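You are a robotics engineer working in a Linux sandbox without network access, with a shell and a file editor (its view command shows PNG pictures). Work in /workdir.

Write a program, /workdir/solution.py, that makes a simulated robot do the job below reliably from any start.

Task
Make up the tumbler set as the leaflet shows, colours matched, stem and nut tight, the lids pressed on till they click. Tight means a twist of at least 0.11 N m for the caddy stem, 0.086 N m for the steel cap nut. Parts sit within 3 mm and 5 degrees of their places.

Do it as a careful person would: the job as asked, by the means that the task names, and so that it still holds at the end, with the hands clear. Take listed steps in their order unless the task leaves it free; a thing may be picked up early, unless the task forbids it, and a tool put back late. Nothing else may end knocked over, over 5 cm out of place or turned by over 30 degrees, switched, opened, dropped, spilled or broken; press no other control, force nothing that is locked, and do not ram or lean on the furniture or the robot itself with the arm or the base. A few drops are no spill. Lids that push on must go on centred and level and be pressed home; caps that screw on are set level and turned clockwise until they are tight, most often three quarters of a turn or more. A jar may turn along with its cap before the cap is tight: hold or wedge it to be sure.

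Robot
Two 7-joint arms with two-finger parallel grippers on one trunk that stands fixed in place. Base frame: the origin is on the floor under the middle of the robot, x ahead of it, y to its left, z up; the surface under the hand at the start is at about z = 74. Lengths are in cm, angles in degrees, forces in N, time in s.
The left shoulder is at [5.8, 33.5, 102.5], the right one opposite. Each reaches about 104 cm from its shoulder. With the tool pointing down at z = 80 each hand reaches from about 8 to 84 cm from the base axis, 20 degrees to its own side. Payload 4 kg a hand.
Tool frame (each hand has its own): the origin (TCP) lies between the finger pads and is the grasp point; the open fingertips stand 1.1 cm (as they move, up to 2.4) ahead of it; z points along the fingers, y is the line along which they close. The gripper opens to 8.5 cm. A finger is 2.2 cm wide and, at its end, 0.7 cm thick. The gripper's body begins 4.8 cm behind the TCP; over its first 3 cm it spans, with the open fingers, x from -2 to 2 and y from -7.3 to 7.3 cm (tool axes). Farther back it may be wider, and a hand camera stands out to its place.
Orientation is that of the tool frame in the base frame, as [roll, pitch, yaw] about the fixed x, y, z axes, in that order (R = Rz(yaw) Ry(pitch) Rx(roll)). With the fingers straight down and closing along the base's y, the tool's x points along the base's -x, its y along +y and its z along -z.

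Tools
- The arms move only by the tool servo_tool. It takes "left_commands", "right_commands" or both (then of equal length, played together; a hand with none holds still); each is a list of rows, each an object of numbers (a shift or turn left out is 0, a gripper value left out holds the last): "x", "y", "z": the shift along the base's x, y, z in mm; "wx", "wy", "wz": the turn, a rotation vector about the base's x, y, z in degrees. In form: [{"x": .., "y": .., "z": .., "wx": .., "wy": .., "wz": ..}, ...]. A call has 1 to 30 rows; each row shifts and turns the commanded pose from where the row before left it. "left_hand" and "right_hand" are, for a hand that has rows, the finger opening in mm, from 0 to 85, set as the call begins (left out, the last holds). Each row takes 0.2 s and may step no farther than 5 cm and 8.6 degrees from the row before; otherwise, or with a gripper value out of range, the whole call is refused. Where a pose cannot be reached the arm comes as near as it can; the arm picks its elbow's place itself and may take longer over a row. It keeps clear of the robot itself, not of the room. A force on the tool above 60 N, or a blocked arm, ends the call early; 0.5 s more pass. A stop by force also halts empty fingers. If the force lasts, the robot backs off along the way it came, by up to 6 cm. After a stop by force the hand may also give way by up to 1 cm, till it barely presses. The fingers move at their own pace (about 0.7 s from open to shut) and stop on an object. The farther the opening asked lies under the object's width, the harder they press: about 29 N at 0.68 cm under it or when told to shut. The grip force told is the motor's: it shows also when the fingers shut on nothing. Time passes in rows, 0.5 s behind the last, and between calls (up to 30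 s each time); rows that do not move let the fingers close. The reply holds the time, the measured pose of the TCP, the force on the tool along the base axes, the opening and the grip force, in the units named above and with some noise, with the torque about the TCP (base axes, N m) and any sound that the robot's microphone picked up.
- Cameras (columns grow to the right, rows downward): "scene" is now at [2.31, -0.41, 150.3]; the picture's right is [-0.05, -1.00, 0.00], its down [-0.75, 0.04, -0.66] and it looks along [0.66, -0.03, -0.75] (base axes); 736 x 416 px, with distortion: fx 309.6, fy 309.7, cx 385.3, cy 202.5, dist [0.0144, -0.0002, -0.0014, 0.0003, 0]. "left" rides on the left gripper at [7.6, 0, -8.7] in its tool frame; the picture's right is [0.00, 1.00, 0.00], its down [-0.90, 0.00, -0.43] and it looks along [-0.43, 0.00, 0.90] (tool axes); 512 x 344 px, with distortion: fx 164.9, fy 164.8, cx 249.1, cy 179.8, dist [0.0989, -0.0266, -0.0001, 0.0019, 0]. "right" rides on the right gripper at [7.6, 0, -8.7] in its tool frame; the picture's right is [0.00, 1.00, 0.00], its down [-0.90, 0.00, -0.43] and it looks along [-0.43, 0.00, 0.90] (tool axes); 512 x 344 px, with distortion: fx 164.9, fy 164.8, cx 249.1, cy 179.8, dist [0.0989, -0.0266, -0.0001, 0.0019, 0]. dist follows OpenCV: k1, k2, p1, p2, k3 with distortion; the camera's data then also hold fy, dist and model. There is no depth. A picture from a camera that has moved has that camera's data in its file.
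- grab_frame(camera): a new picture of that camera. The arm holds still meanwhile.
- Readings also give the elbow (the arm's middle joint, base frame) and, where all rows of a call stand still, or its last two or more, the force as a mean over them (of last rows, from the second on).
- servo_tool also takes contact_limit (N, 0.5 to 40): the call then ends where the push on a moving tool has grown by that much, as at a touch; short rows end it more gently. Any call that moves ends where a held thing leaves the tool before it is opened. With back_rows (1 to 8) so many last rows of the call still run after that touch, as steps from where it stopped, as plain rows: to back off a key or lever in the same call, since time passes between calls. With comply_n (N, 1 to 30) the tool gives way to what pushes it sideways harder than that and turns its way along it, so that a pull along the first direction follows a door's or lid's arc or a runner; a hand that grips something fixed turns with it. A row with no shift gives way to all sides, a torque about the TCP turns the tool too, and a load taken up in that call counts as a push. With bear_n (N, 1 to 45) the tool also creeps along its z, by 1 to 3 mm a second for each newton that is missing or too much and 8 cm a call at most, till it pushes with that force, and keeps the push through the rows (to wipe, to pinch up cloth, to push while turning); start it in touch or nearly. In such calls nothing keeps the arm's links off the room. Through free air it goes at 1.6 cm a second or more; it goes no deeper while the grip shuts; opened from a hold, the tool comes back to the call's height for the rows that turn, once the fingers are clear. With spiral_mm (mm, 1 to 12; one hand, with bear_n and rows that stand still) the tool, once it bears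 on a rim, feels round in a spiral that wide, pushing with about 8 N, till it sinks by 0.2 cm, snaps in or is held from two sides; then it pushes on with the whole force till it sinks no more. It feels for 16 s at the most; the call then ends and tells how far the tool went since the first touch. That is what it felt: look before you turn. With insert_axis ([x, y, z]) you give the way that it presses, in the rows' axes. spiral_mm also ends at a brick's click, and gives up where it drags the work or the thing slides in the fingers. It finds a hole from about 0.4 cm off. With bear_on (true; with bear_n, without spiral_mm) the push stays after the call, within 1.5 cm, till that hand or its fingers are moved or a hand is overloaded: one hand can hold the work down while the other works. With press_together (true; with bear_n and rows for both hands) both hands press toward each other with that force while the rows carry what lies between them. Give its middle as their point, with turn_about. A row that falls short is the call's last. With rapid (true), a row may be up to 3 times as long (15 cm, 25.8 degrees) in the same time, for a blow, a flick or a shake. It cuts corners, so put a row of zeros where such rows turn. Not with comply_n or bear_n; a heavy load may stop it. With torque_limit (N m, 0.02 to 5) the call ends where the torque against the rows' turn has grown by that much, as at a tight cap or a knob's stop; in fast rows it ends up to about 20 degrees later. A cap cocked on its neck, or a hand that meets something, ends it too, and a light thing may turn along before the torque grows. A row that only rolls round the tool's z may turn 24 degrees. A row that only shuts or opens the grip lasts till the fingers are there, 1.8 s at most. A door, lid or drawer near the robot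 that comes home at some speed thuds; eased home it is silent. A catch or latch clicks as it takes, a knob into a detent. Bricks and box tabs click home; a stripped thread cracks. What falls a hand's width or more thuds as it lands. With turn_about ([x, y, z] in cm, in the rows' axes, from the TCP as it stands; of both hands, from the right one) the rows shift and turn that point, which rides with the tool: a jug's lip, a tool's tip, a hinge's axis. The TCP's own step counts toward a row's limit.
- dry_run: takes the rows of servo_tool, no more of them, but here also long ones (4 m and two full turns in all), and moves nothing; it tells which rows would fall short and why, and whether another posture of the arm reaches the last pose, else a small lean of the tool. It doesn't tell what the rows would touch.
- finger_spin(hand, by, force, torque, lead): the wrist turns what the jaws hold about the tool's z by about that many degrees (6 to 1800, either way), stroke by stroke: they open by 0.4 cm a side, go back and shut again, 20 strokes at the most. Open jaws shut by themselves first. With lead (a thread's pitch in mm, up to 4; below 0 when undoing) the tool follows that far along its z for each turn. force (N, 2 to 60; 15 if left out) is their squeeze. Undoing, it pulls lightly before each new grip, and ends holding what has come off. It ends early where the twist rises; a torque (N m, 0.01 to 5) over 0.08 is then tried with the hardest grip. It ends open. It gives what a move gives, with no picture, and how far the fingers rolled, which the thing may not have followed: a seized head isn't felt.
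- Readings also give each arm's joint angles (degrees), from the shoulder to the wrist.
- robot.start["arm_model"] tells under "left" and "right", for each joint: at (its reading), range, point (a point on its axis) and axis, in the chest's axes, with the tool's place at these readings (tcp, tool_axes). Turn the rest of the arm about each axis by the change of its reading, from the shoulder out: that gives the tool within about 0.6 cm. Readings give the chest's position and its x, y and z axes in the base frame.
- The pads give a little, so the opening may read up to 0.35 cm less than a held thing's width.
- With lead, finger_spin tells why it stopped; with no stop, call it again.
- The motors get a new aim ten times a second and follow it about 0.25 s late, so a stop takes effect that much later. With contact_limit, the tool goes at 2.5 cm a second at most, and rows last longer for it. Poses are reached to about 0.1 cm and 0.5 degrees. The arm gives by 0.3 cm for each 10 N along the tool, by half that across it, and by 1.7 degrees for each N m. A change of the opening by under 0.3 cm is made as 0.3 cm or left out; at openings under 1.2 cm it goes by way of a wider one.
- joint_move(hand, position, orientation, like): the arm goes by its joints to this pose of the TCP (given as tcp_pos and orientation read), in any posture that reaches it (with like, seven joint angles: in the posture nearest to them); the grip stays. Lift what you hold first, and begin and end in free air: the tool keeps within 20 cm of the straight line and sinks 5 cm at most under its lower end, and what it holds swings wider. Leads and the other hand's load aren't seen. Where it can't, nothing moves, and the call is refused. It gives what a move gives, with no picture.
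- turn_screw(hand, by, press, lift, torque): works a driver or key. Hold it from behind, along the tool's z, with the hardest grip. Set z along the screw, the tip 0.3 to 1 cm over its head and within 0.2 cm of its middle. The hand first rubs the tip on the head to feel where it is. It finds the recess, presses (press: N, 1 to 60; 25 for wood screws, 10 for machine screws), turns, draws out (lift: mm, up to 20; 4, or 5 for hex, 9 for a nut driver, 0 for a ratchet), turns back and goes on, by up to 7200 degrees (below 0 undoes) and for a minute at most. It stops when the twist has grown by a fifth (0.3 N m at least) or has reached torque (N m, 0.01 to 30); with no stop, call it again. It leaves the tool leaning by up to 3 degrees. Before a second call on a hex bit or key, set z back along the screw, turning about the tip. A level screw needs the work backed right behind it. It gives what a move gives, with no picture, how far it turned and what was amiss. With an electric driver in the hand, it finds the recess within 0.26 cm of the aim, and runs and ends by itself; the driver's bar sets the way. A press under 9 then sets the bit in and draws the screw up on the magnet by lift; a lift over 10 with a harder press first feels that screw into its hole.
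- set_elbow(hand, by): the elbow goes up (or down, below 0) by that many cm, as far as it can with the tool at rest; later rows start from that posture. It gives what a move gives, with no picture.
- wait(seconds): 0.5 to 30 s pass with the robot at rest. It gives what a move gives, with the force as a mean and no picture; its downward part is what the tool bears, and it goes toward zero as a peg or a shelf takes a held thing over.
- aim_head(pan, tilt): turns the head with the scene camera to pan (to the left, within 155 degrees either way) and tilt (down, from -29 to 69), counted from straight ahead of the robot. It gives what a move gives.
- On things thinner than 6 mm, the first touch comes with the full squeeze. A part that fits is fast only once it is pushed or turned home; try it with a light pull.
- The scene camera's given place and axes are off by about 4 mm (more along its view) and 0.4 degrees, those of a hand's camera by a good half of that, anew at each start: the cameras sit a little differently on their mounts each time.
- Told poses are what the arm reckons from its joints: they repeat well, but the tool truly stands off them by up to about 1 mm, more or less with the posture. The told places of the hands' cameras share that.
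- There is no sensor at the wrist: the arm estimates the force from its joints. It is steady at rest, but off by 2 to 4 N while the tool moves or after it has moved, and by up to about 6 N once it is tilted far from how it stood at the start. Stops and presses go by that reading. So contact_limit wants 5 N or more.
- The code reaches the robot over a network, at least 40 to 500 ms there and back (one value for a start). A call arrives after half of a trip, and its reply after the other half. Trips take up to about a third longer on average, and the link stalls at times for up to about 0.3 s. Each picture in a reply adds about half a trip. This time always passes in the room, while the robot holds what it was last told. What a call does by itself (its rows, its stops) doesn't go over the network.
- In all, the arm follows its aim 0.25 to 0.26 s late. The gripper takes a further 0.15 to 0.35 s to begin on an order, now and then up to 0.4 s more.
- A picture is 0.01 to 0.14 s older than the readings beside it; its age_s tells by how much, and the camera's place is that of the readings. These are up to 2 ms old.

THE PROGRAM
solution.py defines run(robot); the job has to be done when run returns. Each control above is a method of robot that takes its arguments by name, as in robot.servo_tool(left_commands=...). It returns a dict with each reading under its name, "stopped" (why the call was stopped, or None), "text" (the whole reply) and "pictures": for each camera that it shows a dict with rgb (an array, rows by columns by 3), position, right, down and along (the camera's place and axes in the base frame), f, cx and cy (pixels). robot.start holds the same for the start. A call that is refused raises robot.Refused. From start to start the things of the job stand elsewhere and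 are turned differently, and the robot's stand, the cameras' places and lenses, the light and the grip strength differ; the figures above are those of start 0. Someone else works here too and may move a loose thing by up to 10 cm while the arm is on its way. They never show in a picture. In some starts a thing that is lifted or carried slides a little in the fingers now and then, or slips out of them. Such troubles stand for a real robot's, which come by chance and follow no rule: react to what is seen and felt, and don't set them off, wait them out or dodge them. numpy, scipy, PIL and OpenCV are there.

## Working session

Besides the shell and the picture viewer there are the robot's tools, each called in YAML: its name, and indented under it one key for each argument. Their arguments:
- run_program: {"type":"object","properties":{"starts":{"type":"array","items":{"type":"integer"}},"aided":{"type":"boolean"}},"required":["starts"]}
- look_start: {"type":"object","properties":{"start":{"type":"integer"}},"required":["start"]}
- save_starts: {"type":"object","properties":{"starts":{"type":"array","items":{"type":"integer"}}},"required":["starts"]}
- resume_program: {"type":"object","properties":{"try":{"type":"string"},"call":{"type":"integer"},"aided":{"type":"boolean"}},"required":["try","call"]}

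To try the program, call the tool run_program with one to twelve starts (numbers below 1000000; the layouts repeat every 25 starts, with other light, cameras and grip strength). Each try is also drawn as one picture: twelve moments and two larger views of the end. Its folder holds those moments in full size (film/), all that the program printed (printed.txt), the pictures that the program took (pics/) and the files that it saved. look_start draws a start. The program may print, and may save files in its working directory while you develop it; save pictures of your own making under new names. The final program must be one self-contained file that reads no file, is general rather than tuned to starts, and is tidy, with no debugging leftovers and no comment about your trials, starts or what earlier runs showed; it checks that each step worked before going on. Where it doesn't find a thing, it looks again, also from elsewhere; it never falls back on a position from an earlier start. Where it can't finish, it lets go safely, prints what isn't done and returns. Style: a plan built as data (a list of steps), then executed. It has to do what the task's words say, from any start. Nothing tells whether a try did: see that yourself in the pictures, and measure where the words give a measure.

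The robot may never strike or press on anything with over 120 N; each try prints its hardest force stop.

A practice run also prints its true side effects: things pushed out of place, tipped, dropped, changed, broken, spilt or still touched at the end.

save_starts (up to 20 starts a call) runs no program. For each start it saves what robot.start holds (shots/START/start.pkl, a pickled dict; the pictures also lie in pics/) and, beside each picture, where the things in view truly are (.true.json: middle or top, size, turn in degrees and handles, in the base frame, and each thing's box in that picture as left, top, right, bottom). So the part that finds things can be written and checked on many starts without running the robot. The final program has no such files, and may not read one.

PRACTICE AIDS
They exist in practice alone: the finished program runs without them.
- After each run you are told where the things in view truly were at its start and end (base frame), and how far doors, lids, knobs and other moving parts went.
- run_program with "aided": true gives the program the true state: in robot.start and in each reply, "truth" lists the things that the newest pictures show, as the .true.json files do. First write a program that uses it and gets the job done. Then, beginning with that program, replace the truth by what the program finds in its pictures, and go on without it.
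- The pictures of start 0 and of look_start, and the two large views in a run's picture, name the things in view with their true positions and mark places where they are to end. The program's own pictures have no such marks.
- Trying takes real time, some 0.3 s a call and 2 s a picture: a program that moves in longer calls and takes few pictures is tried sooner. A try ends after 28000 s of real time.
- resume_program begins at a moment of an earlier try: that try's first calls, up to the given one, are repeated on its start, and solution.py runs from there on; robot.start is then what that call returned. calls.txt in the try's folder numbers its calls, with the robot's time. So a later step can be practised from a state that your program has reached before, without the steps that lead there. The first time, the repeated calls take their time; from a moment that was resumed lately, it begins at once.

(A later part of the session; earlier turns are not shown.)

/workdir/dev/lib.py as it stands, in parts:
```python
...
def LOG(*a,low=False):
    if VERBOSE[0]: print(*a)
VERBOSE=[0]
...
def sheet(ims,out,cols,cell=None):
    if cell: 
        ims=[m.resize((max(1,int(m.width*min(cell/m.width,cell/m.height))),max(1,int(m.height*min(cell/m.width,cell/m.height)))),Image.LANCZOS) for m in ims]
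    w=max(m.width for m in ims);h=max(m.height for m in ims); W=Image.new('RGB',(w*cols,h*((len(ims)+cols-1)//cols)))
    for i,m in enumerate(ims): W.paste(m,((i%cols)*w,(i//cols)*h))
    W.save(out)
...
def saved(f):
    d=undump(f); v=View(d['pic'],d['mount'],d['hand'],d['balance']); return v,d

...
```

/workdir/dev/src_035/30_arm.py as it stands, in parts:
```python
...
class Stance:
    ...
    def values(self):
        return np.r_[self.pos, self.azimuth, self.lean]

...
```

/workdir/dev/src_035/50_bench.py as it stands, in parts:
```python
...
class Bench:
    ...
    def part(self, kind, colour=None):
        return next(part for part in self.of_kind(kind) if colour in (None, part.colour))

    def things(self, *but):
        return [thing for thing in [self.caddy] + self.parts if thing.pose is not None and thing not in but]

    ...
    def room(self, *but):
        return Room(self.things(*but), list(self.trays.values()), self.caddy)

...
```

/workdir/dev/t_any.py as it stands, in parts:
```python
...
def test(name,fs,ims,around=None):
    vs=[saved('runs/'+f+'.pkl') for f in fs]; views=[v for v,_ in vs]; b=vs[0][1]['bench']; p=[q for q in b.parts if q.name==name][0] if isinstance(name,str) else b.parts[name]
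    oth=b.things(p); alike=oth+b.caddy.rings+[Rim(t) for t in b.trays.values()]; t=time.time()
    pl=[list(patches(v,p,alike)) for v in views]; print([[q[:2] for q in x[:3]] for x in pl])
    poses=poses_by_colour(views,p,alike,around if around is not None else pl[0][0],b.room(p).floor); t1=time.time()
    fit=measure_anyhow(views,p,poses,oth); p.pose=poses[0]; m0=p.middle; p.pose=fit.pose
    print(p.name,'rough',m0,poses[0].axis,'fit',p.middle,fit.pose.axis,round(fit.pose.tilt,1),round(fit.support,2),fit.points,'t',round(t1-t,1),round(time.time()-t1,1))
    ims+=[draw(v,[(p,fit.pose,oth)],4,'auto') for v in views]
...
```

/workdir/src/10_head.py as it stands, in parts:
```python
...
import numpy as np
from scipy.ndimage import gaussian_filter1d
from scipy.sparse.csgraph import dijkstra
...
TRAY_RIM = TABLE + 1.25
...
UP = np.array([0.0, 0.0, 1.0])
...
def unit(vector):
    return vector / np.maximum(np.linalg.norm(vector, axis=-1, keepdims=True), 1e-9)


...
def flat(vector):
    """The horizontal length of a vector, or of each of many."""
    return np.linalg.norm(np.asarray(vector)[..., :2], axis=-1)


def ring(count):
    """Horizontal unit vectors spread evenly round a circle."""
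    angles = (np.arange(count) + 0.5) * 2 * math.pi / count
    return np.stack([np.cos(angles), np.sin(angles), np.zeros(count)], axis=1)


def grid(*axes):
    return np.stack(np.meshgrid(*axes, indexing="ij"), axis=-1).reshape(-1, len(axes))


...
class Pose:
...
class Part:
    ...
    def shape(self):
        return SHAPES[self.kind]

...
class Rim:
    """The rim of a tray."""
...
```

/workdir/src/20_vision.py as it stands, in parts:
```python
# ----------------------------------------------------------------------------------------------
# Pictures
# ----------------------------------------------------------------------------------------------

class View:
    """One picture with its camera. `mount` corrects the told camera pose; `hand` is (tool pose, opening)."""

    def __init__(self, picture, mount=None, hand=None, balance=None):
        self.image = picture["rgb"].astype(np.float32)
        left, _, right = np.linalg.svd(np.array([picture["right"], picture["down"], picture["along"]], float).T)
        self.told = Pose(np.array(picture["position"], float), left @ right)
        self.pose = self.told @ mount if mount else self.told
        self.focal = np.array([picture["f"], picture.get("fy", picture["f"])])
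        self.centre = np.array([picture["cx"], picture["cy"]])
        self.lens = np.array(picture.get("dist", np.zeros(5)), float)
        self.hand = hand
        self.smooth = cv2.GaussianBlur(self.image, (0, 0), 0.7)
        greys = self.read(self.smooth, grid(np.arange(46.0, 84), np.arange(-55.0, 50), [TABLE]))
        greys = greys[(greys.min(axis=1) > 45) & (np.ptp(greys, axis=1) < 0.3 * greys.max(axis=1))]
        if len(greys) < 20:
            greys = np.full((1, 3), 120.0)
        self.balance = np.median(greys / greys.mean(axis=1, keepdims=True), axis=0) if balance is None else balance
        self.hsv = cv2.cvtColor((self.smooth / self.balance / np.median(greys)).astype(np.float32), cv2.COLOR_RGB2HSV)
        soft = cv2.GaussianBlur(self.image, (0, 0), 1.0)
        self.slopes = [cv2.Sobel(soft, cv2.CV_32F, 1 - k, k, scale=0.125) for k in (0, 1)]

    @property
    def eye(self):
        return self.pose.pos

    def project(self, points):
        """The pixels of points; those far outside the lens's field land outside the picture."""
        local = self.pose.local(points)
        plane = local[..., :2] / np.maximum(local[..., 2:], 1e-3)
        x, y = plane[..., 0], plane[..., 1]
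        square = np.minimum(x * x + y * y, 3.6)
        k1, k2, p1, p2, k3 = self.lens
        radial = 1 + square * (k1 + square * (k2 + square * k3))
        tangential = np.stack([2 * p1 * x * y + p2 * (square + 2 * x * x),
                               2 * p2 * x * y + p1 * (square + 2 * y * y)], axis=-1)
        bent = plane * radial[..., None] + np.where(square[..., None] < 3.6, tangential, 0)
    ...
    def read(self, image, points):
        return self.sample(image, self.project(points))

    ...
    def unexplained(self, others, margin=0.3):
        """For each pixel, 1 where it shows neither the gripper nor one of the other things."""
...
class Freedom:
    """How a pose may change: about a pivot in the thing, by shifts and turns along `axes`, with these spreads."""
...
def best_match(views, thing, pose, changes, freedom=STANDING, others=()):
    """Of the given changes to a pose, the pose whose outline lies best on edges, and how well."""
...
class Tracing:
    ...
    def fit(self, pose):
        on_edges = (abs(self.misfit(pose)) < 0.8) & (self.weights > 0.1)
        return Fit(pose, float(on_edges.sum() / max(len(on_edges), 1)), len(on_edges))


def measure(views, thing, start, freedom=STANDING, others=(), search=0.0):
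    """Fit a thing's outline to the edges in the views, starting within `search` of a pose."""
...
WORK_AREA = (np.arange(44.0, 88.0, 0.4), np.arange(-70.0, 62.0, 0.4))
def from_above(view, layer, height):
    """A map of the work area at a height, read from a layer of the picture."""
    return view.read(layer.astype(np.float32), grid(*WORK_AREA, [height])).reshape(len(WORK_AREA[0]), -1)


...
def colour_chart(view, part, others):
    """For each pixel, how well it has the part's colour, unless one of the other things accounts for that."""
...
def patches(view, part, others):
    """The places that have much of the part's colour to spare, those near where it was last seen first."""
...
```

```bash
cd /workdir; sed -n 300,570p src/60_job.py
```

```text
        arm.hold.pos[1] = 0.0
        self.measure_load(arm, arm.look(), (0.3, 0.03, 0.001, 0.001, 0.001))
        arm.play(stance.line_to(stance.raised(1.0), 0.3) + stance.raised(1.0).line_to(stance.raised(LIFT), 0.6))

    def fetch(self, part, goal, rise):
        """Get a part into a hand that can take it to the goal; returns that arm."""
        for _ in range(5):
            for arm in self.arms:
                if arm.load is part:
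                    return arm
            if part.pose is None:
                self.find(part)
            choice = self.choose_grasp(part, part.pose.pos, goal, rise)
            if choice:
                self.pick(choice[0], part, choice[1])
            else:
                self.hand_over(part, goal, rise)
        raise Trouble(f"the {part.name} does not get into a hand")

    def free_spots(self, part):
        """Level places with room round them, where a part can stand."""
        room = self.bench.room(part)
        spots = grid(np.arange(52.0, 76, 2), self.bench.caddy.pose.pos[1] + np.arange(-36.0, 37, 2), [0])
        spots[:, 2] = room.floor(spots)
        reach = part.shape.radius + 1.5
        level = np.all([room.floor(spots + reach * spoke) == spots[:, 2] for spoke in ring(12)], axis=0)
        tall = room.points[room.points[:, 2] > TRAY_RIM + 0.1]
        return [spot for spot in spots[level & (spots[:, 2] < CADDY_TOP)]
                if flat(tall - spot).min() > part.shape.radius + 2.5 and flat(room.points - spot).min() > reach]

    def hand_over(self, part, goal, rise):
        """Move a part to a free spot from which a hand can take it to the goal."""
        spots = sorted(self.free_spots(part), key=lambda spot: max(flat(spot - arm.chain.shoulder) for arm in self.arms))
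        for spot in spots[:12] if part.kind != "straw" else []:
            choice = self.choose_grasp(part, part.pose.pos, spot, HOVER, (0, 10, 20, 30))
            if choice and self.choose_grasp(part, spot, goal, rise):
                LOG("hand over", part.name, spot, low=True)
                self.pick(choice[0], part, choice[1])
                if choice[0].load:
                    self.put_down(choice[0], spot)
                return
        raise Trouble(f"neither hand can bring the {part.name} to its place")

    def measure_load(self, arm, view, spread=(0.1, 0.03, 0.1, 0.3, 1.0), slid=False):
        """Measure how the held part sits between the pads: along them, across them, in height and in tilt.

        If it may have `slid`, it is also looked for farther from where it sat.
        """
        part, tool = arm.load, view.hand[0]
        across = tool.rot[:, 1]
        axes = np.array([np.cross(across, part.pose.axis), across, part.pose.axis]).T
        freedom = Freedom(spread + (0.001,), axes, UP * part.pose.local(tool.pos)[2])
        others = self.bench.things(part, self.bench.caddy)
        fit = measure([view], part, part.pose, freedom, others)
        LOG("load", part.name, round(fit.support, 2), fit.points, (fit.pose.pos - part.pose.pos) @ axes, round(fit.pose.tilt, 2), low=np.linalg.norm(fit.pose.pos - part.pose.pos) > 0.25 or not fit.good)
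        if slid:
            slides = grid(steps(0.9, 0.15), [0], np.arange(-1.5, 0.7, 0.15), [0], steps(16, 1), [0])
            start = best_match([view], part, part.pose, slides, freedom, others)[0]
            far = measure([view], part, start, replace(freedom, spread=(0.3, 0.03, 0.3, 0.3, 3, 0.001)), others)
            LOG("  far", round(far.support, 2), far.points, (far.pose.pos - part.pose.pos) @ axes, round(far.pose.tilt, 2), low=far.support > fit.support + 0.15)
            fit = far if fit.support < min(far.support - 0.15, 0.6) else fit
        if fit.good:
            part.pose, arm.hold = fit.pose, tool.inverse() @ fit.pose

    def let_go(self, arm):
        """Open the jaws and leave the part where it is."""
        part, arm.load = arm.load, None
        part.pose, part.squash = Pose((arm.pose @ arm.hold).pos), 1.0
        arm.jaws(FITTINGS[part.kind].diameter + SLACK)

    def put_down(self, arm, spot):
        part, azimuth = arm.load, self.carry_to(arm, spot, HOVER)
        self.measure_load(arm, arm.look(), slid=True)
        stance = arm.holding_upright(spot, azimuth)
        arm.settle(stance.raised(0.6), 0.2)
        arm.glide(stance.raised(-0.3), 0.1, contact_limit=5)
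        self.let_go(arm)
        part.pose.pos[2] = spot[2]
        arm.rise(LIFT)

    # -- fitting

    def fitted(self, kind, well):
        """The part of a kind that is fitted at a well, or in the middle if that is None."""
        caddy = self.bench.caddy
        middle = caddy.pose.pos if well is None else caddy.pose.place(WELLS[well])
        return next((part for part in caddy.parts if part.kind == kind and flat(part.pose.pos - middle) < 2), None)

    def seat(self, kind, well):
        """Where the foot of a part is to end."""
        fitting, caddy = FITTINGS[kind], self.bench.caddy
        if fitting.base:
            base = self.fitted(fitting.base, well)
            middle = base.pose.place(UP * (fitting.seat + fitting.depth - FITTINGS[base.kind].seat))
        else:
            middle = caddy.pose.pos if well is None else caddy.pose.place(WELLS[well])
        return np.r_[middle[:2], CADDY_TOP + fitting.seat]

    def part_for(self, kind, well):
        """The loose part that belongs at a well; of the straws, one that is at hand."""
        bench = self.bench
        if kind != "straw":
            return bench.part(kind, None if well is None else bench.caddy.colours[well])
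        straws = [straw for straw in bench.of_kind(kind) if straw not in bench.caddy.parts]
        return max(straws, key=lambda straw: (any(arm.load is straw for arm in self.arms),
                                              straw.pose.pos[1] if straw.pose else -math.inf))

    def measure_fitted(self, view, part, spread):
        """Measure a fitted part near its pose; returns whether it shows there."""
        freedom = Freedom((spread, spread, spread, 0.5, 0.5, 0.001))
        fit = measure([view], part, part.pose, freedom, self.bench.things(part), search=spread)
        LOG("fitted", part.name, fit.pose.pos - part.pose.pos, round(fit.pose.tilt, 1), round(fit.support, 2), fit.points, low=fit.support < 0.55 or np.linalg.norm(fit.pose.pos - part.pose.pos) > 0.25)
        if fit.good:
            part.pose = fit.pose
        return fit.good

    def line_up(self, arm, well, azimuth, miss):
        """Measure the held part and its seat, and hold it just over that seat, off by `miss`."""
        part, fitting, view = arm.load, FITTINGS[arm.load.kind], arm.look()
        self.measure_load(arm, view, slid=True)
        if not self.bench.caddy_sighted(view):
            raise Trouble("the caddy is not where it was")
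        if fitting.base:
            self.measure_fitted(view, self.fitted(fitting.base, well), 0.08)
        seated = arm.holding_upright(self.seat(part.kind, well) + turn(UP * azimuth)[:, :2] @ miss, azimuth)
        arm.settle(seated.raised(fitting.depth + 0.4))
        return seated

    def lower(self, arm, seated):
        """Lower the held part onto its seat; returns whether it went in, and if not, lifts it again."""
        fitting = FITTINGS[arm.load.kind]
        entered = seated.raised(max(fitting.depth - 1.0, fitting.proud - 0.4))
        if not arm.glide(entered, 0.15, contact_limit=6)["stopped"] and fitting.depth > 1.5:
            arm.glide(seated.raised(-0.3), 0.4, contact_limit=6)
        short = arm.pose.pos[2] - seated.pos[2] - fitting.proud
        LOG("lower", arm.load.name, round(short, 2), low=not -0.2 < short < 0.2)
        if short < min((fitting.depth - fitting.proud) / 2, 0.8):
            return True
        arm.rise(fitting.depth - fitting.proud - short + HOVER)
        return False

    def fit(self, kind, well=None):
        """Bring a part to its seat and leave it there."""
        bench, fitting, part = self.bench, FITTINGS[kind], self.part_for(kind, well)
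        arm = self.fetch(part, self.seat(kind, well), fitting.depth + HOVER)
        azimuth = self.carry_to(arm, self.seat(kind, well), fitting.depth + HOVER)
        if not any(self.lower(arm, self.line_up(arm, well, azimuth, miss)) for miss in MISSES):
            raise Trouble(f"the {part.name} does not go in")
        self.let_go(arm)
        part.pose = Pose(self.seat(kind, well) + UP * fitting.proud)
        arm.rise(3.0)
        if not self.measure_fitted(arm.look(), part, 0.15):
            part.last_seen, part.pose = part.pose.pos, None
            raise Trouble(f"the {part.name} is not in its seat")
        bench.caddy.parts.append(part)

    def press_lid(self, well):
        """Press on the middle of a lid with the fingertips until it clicks."""
        lid = self.fitted("lid", well)
        arm = self.nearest_arm(lid.pose.pos)
        top = lid.pose.place(UP * lid.shape.height)
        stances = [Stance.aimed(top, tip_reach(PRESSING_WIDTH), azimuth, lean)
                   for lean in (0, 8, 16) for azimuth in range(0, 360, 10)]
        stances = [stance.shifted(-1.1 * np.sign(stance.lean) * stance.pose.rot[:, 0]) for stance in stances]
        room = self.bench.room(lid, self.fitted("tumbler", well))
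        found = reaches(room, arm, stances, PRESSING_WIDTH, 2.0, top, arm.read("joint angles")[6])
        arm.jaws(PRESSING_WIDTH)
        stance = self.go(arm, [entry[1] for entry in sorted(found, key=lambda entry: 0.04 * entry[1].lean - entry[0])], 2.0)
        self.check_caddy(arm)
        stance = stance.shifted(lid.pose.place(UP * lid.shape.height) - top)
        arm.settle(stance.raised(0.6), 0.15)
        arm.glide(stance.raised(-0.5), 0.15, contact_limit=5)
        short = arm.pose.pos[2] - stance.pos[2]
        for force in LID_PRESSES if abs(short) < 0.4 else ():
            if lid.clicked:
                break
            lid.clicked = "snap" in arm.stay(4, bear_n=force, insert_axis=[0, 0, -1])["text"]
            LOG("press", lid.name, round(short, 2), force, arm.read("force"), lid.clicked, low=lid.clicked)
        arm.rise(3.0)
        if not lid.clicked:
            raise Trouble(f"the {lid.name} does not click")

    # -- screwing

    def regrip(self, arm, part):
        """Wind the open hand back, and take the part on the caddy's middle again, upright and pressing on it."""
        def stance(rise):
            foot = self.bench.caddy.pose.pos + UP * (fitting.seat + rise)
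            return fitting.stance(foot, arm.stance.azimuth, 0)

        fitting = FITTINGS[part.kind]
        arm.glide(stance(1.1 + fitting.proud))
        arm.spin(150 + arm.chain.outward * arm.read("joint angles")[6])
        self.check_caddy(arm)
        arm.settle(stance(0.1))
        arm.spin(-8)
        arm.jaws(0)
        if abs(arm.width - fitting.diameter) > 0.3:
            raise Trouble(f"the {part.name} is not on its thread")
        arm.stay(3, bear_n=SCREW_PRESS)

    def stroke(self, arm, part):
        """Turn the held part clockwise, in short steps once the thread's free run is over, until something else gives.

        Returns how far the hand turned and what gave: "caddy" if that turned along, "grip" if the jaws slipped
        (at which the hand sinks faster than the thread), else None.
        """
        caddy, fitting, (pitch, free_run) = self.bench.caddy, FITTINGS[part.kind], THREADS[part.kind]
        yaw, turned, heights = caddy.pose.yaw, 0.0, [arm.pose.pos[2]]
        while turned < STROKE - SHORT_STEP:
            step = np.clip(free_run - self.turned[part.kind], SHORT_STEP, min(LONG_STEP, STROKE - turned))
            azimuth = arm.stance.azimuth
            arm.spin(-step, bear_n=SCREW_PRESS, torque_limit=0.5)
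            step_made = max((azimuth - arm.stance.azimuth + 10) % 360 - 10, 5)
            turned, self.turned[part.kind] = turned + step_made, self.turned[part.kind] + step_made
            heights = (heights[-5:] if step == SHORT_STEP else heights[-1:]) + [arm.pose.pos[2] + pitch * turned / 360]
            proud = max(fitting.proud - pitch * self.turned[part.kind] / 360, 0)
            part.pose = Pose(caddy.pose.pos + UP * (fitting.seat + proud))
            self.check_caddy(arm)
            LOG("   turned", round(self.turned[part.kind]), round(heights[0] - heights[-1], 2), round(wrap(yaw - caddy.pose.yaw), 1), arm.read("wrist_torque")[2], arm.width, arm.read("grasp_force"))
            if wrap(yaw - caddy.pose.yaw) > 4:
                return turned, "caddy"
            if heights[0] - heights[-1] > (0.1 if step == SHORT_STEP else 0.2):
                return turned, "grip"
        return turned, None

    def screw_down(self, kind):
        """Turn a part on its thread until it is tight.

        The wrist's torque reading is too rough to tell. But it takes about twice the asked twist to make the
        pressed-down caddy turn along, or to make the hardest grip slip; a slip counts once it comes again at once.
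        """
        part, fitting, slipped = self.fitted(kind, None), FITTINGS[kind], False
        stances = [fitting.stance(part.pose.pos, azimuth, 0) for azimuth in range(0, 360, 30)]
        arm = max(self.arms, key=lambda arm: min(arm.chain.ease(stances[0].raised(3)), 2) - flat(arm.pose.pos - part.pose.pos) / 100)
        arm.jaws(fitting.diameter + SLACK)
        if flat(arm.pose.pos - part.pose.pos) > 2:
            self.go(arm, sorted(stances, key=lambda stance: abs(arm.chain.roll(stance))), LIFT)
        for _ in range(16):
            self.regrip(arm, part)
            turned, gave = self.stroke(arm, part)
            arm.jaws(fitting.diameter + SLACK)
            arm.rise(1.0)
            LOG("stroke", kind, round(self.turned[kind]), gave, low=gave)
            if gave == "caddy" or gave and slipped and turned < 7 * SHORT_STEP:
                break
            slipped = gave == "grip"
        else:
            raise Trouble(f"the {kind} does not get tight")
        arm.rise(3.0)
        part.pose = Pose(self.seat(kind, None))
        if not self.measure_fitted(arm.look(), part, 0.15) or part.pose.pos[2] > CADDY_TOP + fitting.seat + 0.3:
            raise Trouble(f"the {kind} is not down on its seat")

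    # -- getting clear

    def back_off(self):
        """Let go of anything that is not a load, and lift the hands away from what they may touch."""
        for arm in self.arms:
            arm.aim = arm.pose
            if not arm.load and arm.read("grasp_force") > 5:
                arm.jaws(min(arm.width + SLACK, OPEN))
            if self.bench.room(arm.load).gap(arm.hand, arm.stance) < 1.5 and arm.chain.ease(arm.stance.raised(3)) > 0:
                arm.rise(3.0)

    def withdraw(self):
        for arm in self.arms:
            self.park(arm)
```

```bash
cd /workdir; cat dev/t_any.py; cat dev/lib.py; cat dev/show.py; ls runs | tail -30
```

```text
import sys,re; sys.path.insert(0,'/workdir/dev')
from lib import *
def test(name,fs,ims,around=None):
    vs=[saved('runs/'+f+'.pkl') for f in fs]; views=[v for v,_ in vs]; b=vs[0][1]['bench']; p=[q for q in b.parts if q.name==name][0] if isinstance(name,str) else b.parts[name]
    oth=b.things(p); alike=oth+b.caddy.rings+[Rim(t) for t in b.trays.values()]; t=time.time()
    pl=[list(patches(v,p,alike)) for v in views]; print([[q[:2] for q in x[:3]] for x in pl])
    poses=poses_by_colour(views,p,alike,around if around is not None else pl[0][0],b.room(p).floor); t1=time.time()
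    fit=measure_anyhow(views,p,poses,oth); p.pose=poses[0]; m0=p.middle; p.pose=fit.pose
    print(p.name,'rough',m0,poses[0].axis,'fit',p.middle,fit.pose.axis,round(fit.pose.tilt,1),round(fit.support,2),fit.points,'t',round(t1-t,1),round(time.time()-t1,1))
    ims+=[draw(v,[(p,fit.pose,oth)],4,'auto') for v in views]
if __name__=='__main__':
    ims=[]
    test('green boot',['035_start3/v504','035_start3/v510','035_start3/v515'],ims)
    test('green tumbler',['035_start3/v664','035_start3/v668'],ims)
    sheet(ims,'/tmp/a.png',5,cell=300)
import glob, json, pickle, sys, time
import numpy as np
from PIL import Image, ImageDraw
exec(''.join(open(f).read() for f in sorted(glob.glob('/workdir/src/[0-8]*.py'))),globals())
def LOG(*a,low=False):
    if VERBOSE[0]: print(*a)
VERBOSE=[0]
np.set_printoptions(precision=2,suppress=True,linewidth=170)
def pic(f):
    if f.endswith('.pkl'): return pickle.load(open(f,'rb'))
    p=json.load(open(f[:-4]+'.json')); p['rgb']=np.array(Image.open(f).convert('RGB')); return p
NOM=Pose(np.array([7.58,0,-8.7]),np.array([[0,1,0],[-0.9028,0,-0.43],[-0.43,0,0.9028]]).T)
def handview(f,mount=None,width=8.5):
    p=pic(f); v=View(p,mount); v.hand=(v.told@NOM.inverse(),width); return v
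def truth(s):
    th={}
    for c in ['scene','left','right']:
        for t in json.load(open(f'/workdir/shots/{s%25}/pics/000_{c}.true.json'))['things']:
            th[(t['name'],tuple(t['centre']))]=t
    out={}
    for (n,c),t in th.items():
        w=n.split(); k={'tumbler caddy':'caddy','steel straw':'straw','round caddy grip':'grip'}.get(n) or w[0]+' '+w[-1]
        out.setdefault(k,[]).append(np.array([c[0],c[1],t['foot_top_z'][0],t['yaw']]))
    return out
def draw(view,items,scale=3,box=None):
    im=Image.fromarray(view.image.astype(np.uint8)); im=im.resize((im.width*scale,im.height*scale),Image.BICUBIC); d=ImageDraw.Draw(im); allp=[]
    for thing,pose,others in items:
        _,px,_=view.edges(thing,pose,others); allp.append(px)
        for u,v in (px+.5)*scale: d.rectangle([u-.5,v-.5,u+.5,v+.5],fill=(255,0,0))
    if box=='auto':
        a=np.concatenate(allp)
        if not len(a): return im
        box=np.r_[a.min(0)-12,a.max(0)+12]
    return im.crop(tuple(int(b*scale) for b in box)) if box is not None else im
def sheet(ims,out,cols,cell=None):
    if cell: 
        ims=[m.resize((max(1,int(m.width*min(cell/m.width,cell/m.height))),max(1,int(m.height*min(cell/m.width,cell/m.height)))),Image.LANCZOS) for m in ims]
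    w=max(m.width for m in ims);h=max(m.height for m in ims); W=Image.new('RGB',(w*cols,h*((len(ims)+cols-1)//cols)))
    for i,m in enumerate(ims): W.paste(m,((i%cols)*w,(i//cols)*h))
    W.save(out)
KINDS = ('Room','Hand','Job', 'Bench', 'Arm', 'Link', 'Chain', 'Pose', 'Part', 'Caddy', 'Stance', 'View')
class _U(pickle.Unpickler):
    def persistent_load(self, n): return None if n == 'robot' else globals()[n]
def undump(name): return _U(open(name,'rb')).load()
def saved(f):
    d=undump(f); v=View(d['pic'],d['mount'],d['hand'],d['balance']); return v,d

class _P(pickle.Pickler):
    def persistent_id(self, o):
        if isinstance(o, type) and globals().get(o.__name__) is o and o.__name__ in KINDS: return o.__name__
def dump(o, name):
    with open(name, 'wb') as f: _P(f).dump(o)
# usage: show.py out cols box(l,t,r,b) scale [raw] files...
import sys; sys.path.insert(0,'/workdir/dev')
from lib import *
out,cols,box,sc=sys.argv[1],int(sys.argv[2]),tuple(map(int,sys.argv[3].split(','))),int(sys.argv[4]); fs=sys.argv[5:]; raw=fs[0]=='raw'; ims=[]
for f in fs[raw:]:
    v,d=saved(f); th=d['bench'].things()
    im=draw(v,[] if raw else [(t,t.pose,[o for o in th if o is not t]) for t in th],sc,box); ImageDraw.Draw(im).text((3,3),f[-22:],fill=(255,255,0)); ims.append(im)
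sheet(ims,out,cols)
013_start4
014_start4
015_start4
016_start4
017_start4
018_start4
019_start4
020_start4
021_start4
022_start4
023_start4
024_start4
025_start4
026_start4
027_start4
028_start4
029_start4
030_start4
031_start4
032_start4
033_start1
033_start2
034_start1
034_start2
035_start0
035_start3
035_start5
035_start6
035_start7
035_start8
```

```bash
cd /workdir; export OMP_NUM_THREADS=1; cat > dev/t_chart.py <<'EOF'
import sys; sys.path.insert(0,'/workdir/dev')
from lib import *
ims=[]
for name,fs in (('green boot',['035_start3/v504','035_start3/v510','035_start3/v515']),('green tumbler',['035_start3/v664','035_start3/v668'])):
    for f in fs:
        v,d=saved('runs/'+f+'.pkl'); b=d['bench']; p=[q for q in b.parts if q.name==name][0]
        alike=b.things(p)+b.caddy.rings+[Rim(t) for t in b.trays.values()]
        pl=list(patches(v,p,alike))
        if not pl: continue
        c=v.project(pl[0]); ch=colour_chart(v,p,alike); box=(int(c[0]-70),int(c[1]-70),int(c[0]+70),int(c[1]+70))
        ims.append((Image.fromarray(v.image.astype(np.uint8)).crop(box).resize((280,280),Image.BICUBIC),Image.fromarray((ch*255).astype(np.uint8)).crop(box).resize((280,280)).convert('RGB')))
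sheet([a for a,_ in ims]+[a for _,a in ims],'/tmp/a.png',len(ims))
EOF
python dev/t_chart.py
```

```text
(no output)
```

View /tmp/a.png

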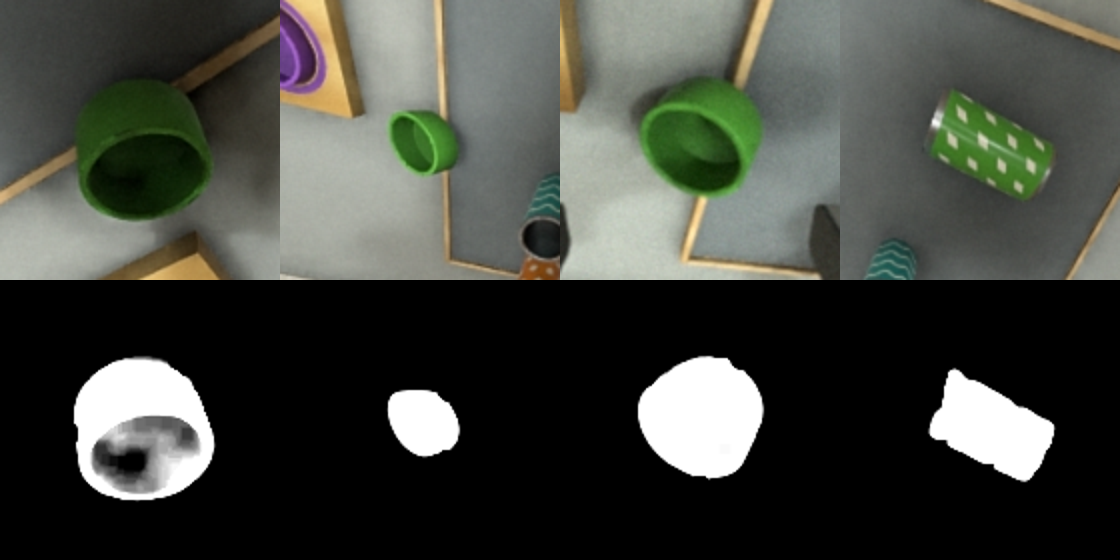

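```bash
cd /workdir; export OMP_NUM_THREADS=1; python - <<'EOF'
import re
s=open('src/20_vision.py').read()
i=s.index('\n\n\n\n\n# ----------------------------------------------------------------------------------------------\n# Finding things that lie in any way')
s=s[:i]+'''


# ----------------------------------------------------------------------------------------------
# Finding things that lie in any way
# ----------------------------------------------------------------------------------------------

def colour_chart(view, part, others):
    """For each pixel, how well it has the part's colour, unless one of the other things accounts for that."""
    if part.colour == "steel":
        bright = np.clip(100 * view.hsv[..., 2], 0, 255).astype(np.uint8)
        ground = cv2.medianBlur(bright, 31).astype(np.float32)
        tint = np.clip((abs(bright - ground) / (ground + 10) - 0.12) / 0.12, 0, 1) * (view.hsv[..., 1] < 0.45)
    else:
        tint = view.tint(part.colour)
        others = [other for other in others
                  if other.colour == part.colour or {other.colour, part.colour} == {"wood", "brown"}]
    chart = cv2.morphologyEx(tint * view.unexplained(others), cv2.MORPH_CLOSE, np.ones((5, 5)))
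    return np.maximum(chart, binary_erosion(binary_fill_holes(chart > 0.5)))


def patches(view, part, others):
    """The places that have much of the part's colour to spare, those near where it was last seen first."""
    places = grid(*WORK_AREA, [TRAY_RIM])
    chart = from_above(view, colour_chart(view, part, others), TRAY_RIM + 0.5)
    amount = cv2.GaussianBlur(chart, (0, 0), 1.0 + part.shape.radius).ravel() * (places[:, 0] < 84)
    if part.last_seen is not None:
        amount *= 1 - flat(places - part.last_seen) / 80
    while amount.max() > 0.25:
        place = places[amount.argmax()]
        amount[flat(places - place) < 3 + part.shape.height / 2] = 0
        yield place


def frames_along(axes):
    """For each unit vector, a rotation matrix that has it as its z."""
    across = unit(np.cross([0.36, 0.48, 0.8], axes))
    return np.stack([np.cross(across, axes), across, axes], axis=-1)


def coloured_faces(part):
    """The height of the middle of a part's coloured body; points on that, from there, and their areas as normals."""
    radius, bottom, top = max(part.shape.sections, key=lambda section: section[0] * (section[2] - section[1]))
    if part.kind == "tumbler":
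        bottom, top = bottom + 0.3, top - 0.6
    half, levels = (top - bottom) / 2, math.ceil(2 * math.sqrt((top - bottom) / radius))
    spokes = ring(20)
    points = [spokes * radius + UP * half * level for level in (2 * np.arange(levels) + 1) / levels - 1]
    areas = [spokes * radius * 2 * half / levels] * levels
    for end, share in () if part.kind == "tumbler" else grid([-1, 1], [0.41, 0.71, 0.91]):
        points.append(spokes * radius * share + UP * end * half)
        areas.append(0 * spokes + UP * end * radius ** 2 / 6)
    return bottom + half, np.concatenate(points), np.concatenate(areas)


def poses_by_colour(views, part, others, around):
    """A few unlike poses near a place in which the part covers most of its colour and least else, each either way up.

    Random poses are bred from the best so far of each slant.
    """
    random, reach = np.random.default_rng(0), max(part.shape.radius, part.shape.height / 2)
    height, points, areas = coloured_faces(part)
    slants = unit(np.concatenate([[UP], ring(6) + UP * 1.7, ring(10) + UP * 0.6, ring(12)[:6]]))
    votes = []
    for view in views:
        chart = colour_chart(view, part, others)
        votes.append(cv2.GaussianBlur(chart - (1 - chart) * (0.3 + 0.7 * view.unexplained(others)), (0, 0), 1.5))

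    def cover(middles, axes):
        frames, total = frames_along(axes).transpose(0, 2, 1), 0.0
        placed, facing = middles[:, None] + points @ frames, areas @ frames
        for view, vote in zip(views, votes):
            rays = view.eye - placed
            shown = np.maximum(np.sum(facing * rays, axis=2), 0) / np.linalg.norm(rays, axis=2) ** 3
            total += np.sum(shown * view.read(vote, placed), axis=1)
        return total

    axes = unit(random.normal(size=(6000, 3)) * np.array([[1, 1, 1], [1, 1, 0], [0.1, 0.1, 1]])[np.arange(6000) % 3])
    middles = around + random.normal(0, 1, axes.shape) * [1 + reach / 2, 1 + reach / 2, 0.7]
    middles[:, 2] += height * abs(axes[:, 2]) + part.shape.radius * flat(axes)
    for scatter in (1.0, 0.7, 0.5, 0.35, 0.25, 0.18, 0.12, 0.08, 0.0):
        order = np.argsort(-cover(middles, axes))
        firsts = np.sort(np.unique(abs(axes[order] @ slants.T).argmax(axis=1), return_index=True)[1])
        best = np.repeat(order[np.r_[firsts[:12], :6]], 80) if scatter else order[firsts[:3]]
        middles = middles[best] + random.normal(0, scatter, (len(best), 3))
        axes = unit(axes[best] + random.normal(0, 0.8 * scatter / reach, (len(best), 3)))
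    return [Pose(middle - height * axis, frames_along(axis))
            for middle, along in zip(middles, axes) for axis in (along, -along)]


def measure_anyhow(views, part, poses, others):
    """The best fit of a part's outline from any of some rough poses."""
    random, pivot = np.random.default_rng(0), UP * part.shape.height / 2
    swing, fits = 25 / max(pivot[2], part.shape.radius), []
    for pose in poses:
        for scale in (1.0, 0.4):
            freedom = Freedom((0.5, 0.5, 0.5, swing, swing, 0.001), pose.rot, pivot)
            changes = random.normal(size=(1500, 6)) * freedom.spread * scale / 2
            pose = best_match(views, part, pose, changes, freedom, others)[0]
        fits.append(measure(views, part, pose, freedom, others))
        LOG("   any", fits[-1].pose.place(pivot), fits[-1].pose.axis, round(fits[-1].support, 2), fits[-1].points)
    return max(fits, key=lambda fit: fit.points * (fit.support - 0.45))
'''
open('src/20_vision.py','w').write(s)
s=open('src/10_head.py').read()
s=s.replace('from scipy.ndimage import gaussian_filter1d','from scipy.ndimage import binary_erosion, binary_fill_holes, gaussian_filter1d')
open('src/10_head.py','w').write(s)
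s=open('dev/t_any.py').read()
s=s.replace(',b.room(p).floor)',')').replace("    ims=[]\n    test('green boot'","    ims=[]; VERBOSE[0]=1\n    test('green boot'")
open('dev/t_any.py','w').write(s)
EOF
python dev/t_any.py
```

```text
[[array([66.4, 13.2])], [array([67.2, 13.2])], [array([67.6, 13.6]), array([71.6, 15.2])]]
   any [66.66 13.51 76.26] [-0.07  0.49 -0.87] 0.65 234
   any [66.62 13.59 76.07] [-0.01 -0.39  0.92] 0.74 522
   any [66.58 13.45 76.3 ] [ 0.05  0.46 -0.89] 0.59 235
   any [66.62 13.59 76.07] [-0.01 -0.39  0.92] 0.73 523
   any [66.59 13.61 76.06] [-0.19  0.27  0.94] 0.34 531
   any [66.76 13.64 75.88] [ 0.04 -0.4  -0.92] 0.58 249
green boot rough [66.61 13.59 76.15] [ 0.04  0.43 -0.9 ] fit [66.62 13.59 76.07] [-0.01 -0.39  0.92] 22.7 0.74 522 t 1.3 1.0
[[array([56.8, 30.4])], []]
   any [57.04 31.35 77.63] [0.14 0.99 0.01] 0.72 90
   any [56.93 30.59 77.54] [-0.14 -0.99 -0.  ] 0.61 120
   any [57.03 31.17 77.37] [0.13 0.94 0.32] 0.59 132
   any [56.96 30.73 77.29] [-0.14 -0.98 -0.1 ] 0.7 101
   any [56.93 30.59 78.09] [ 0.14  0.95 -0.27] 0.57 90
   any [56.91 30.48 77.95] [-0.14 -0.96  0.24] 0.55 132
green tumbler rough [56.87 30.85 79.12] [0.14 0.99 0.01] fit [56.96 30.73 77.29] [-0.14 -0.98 -0.1 ] 95.9 0.7 101 t 0.5 0.4
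```

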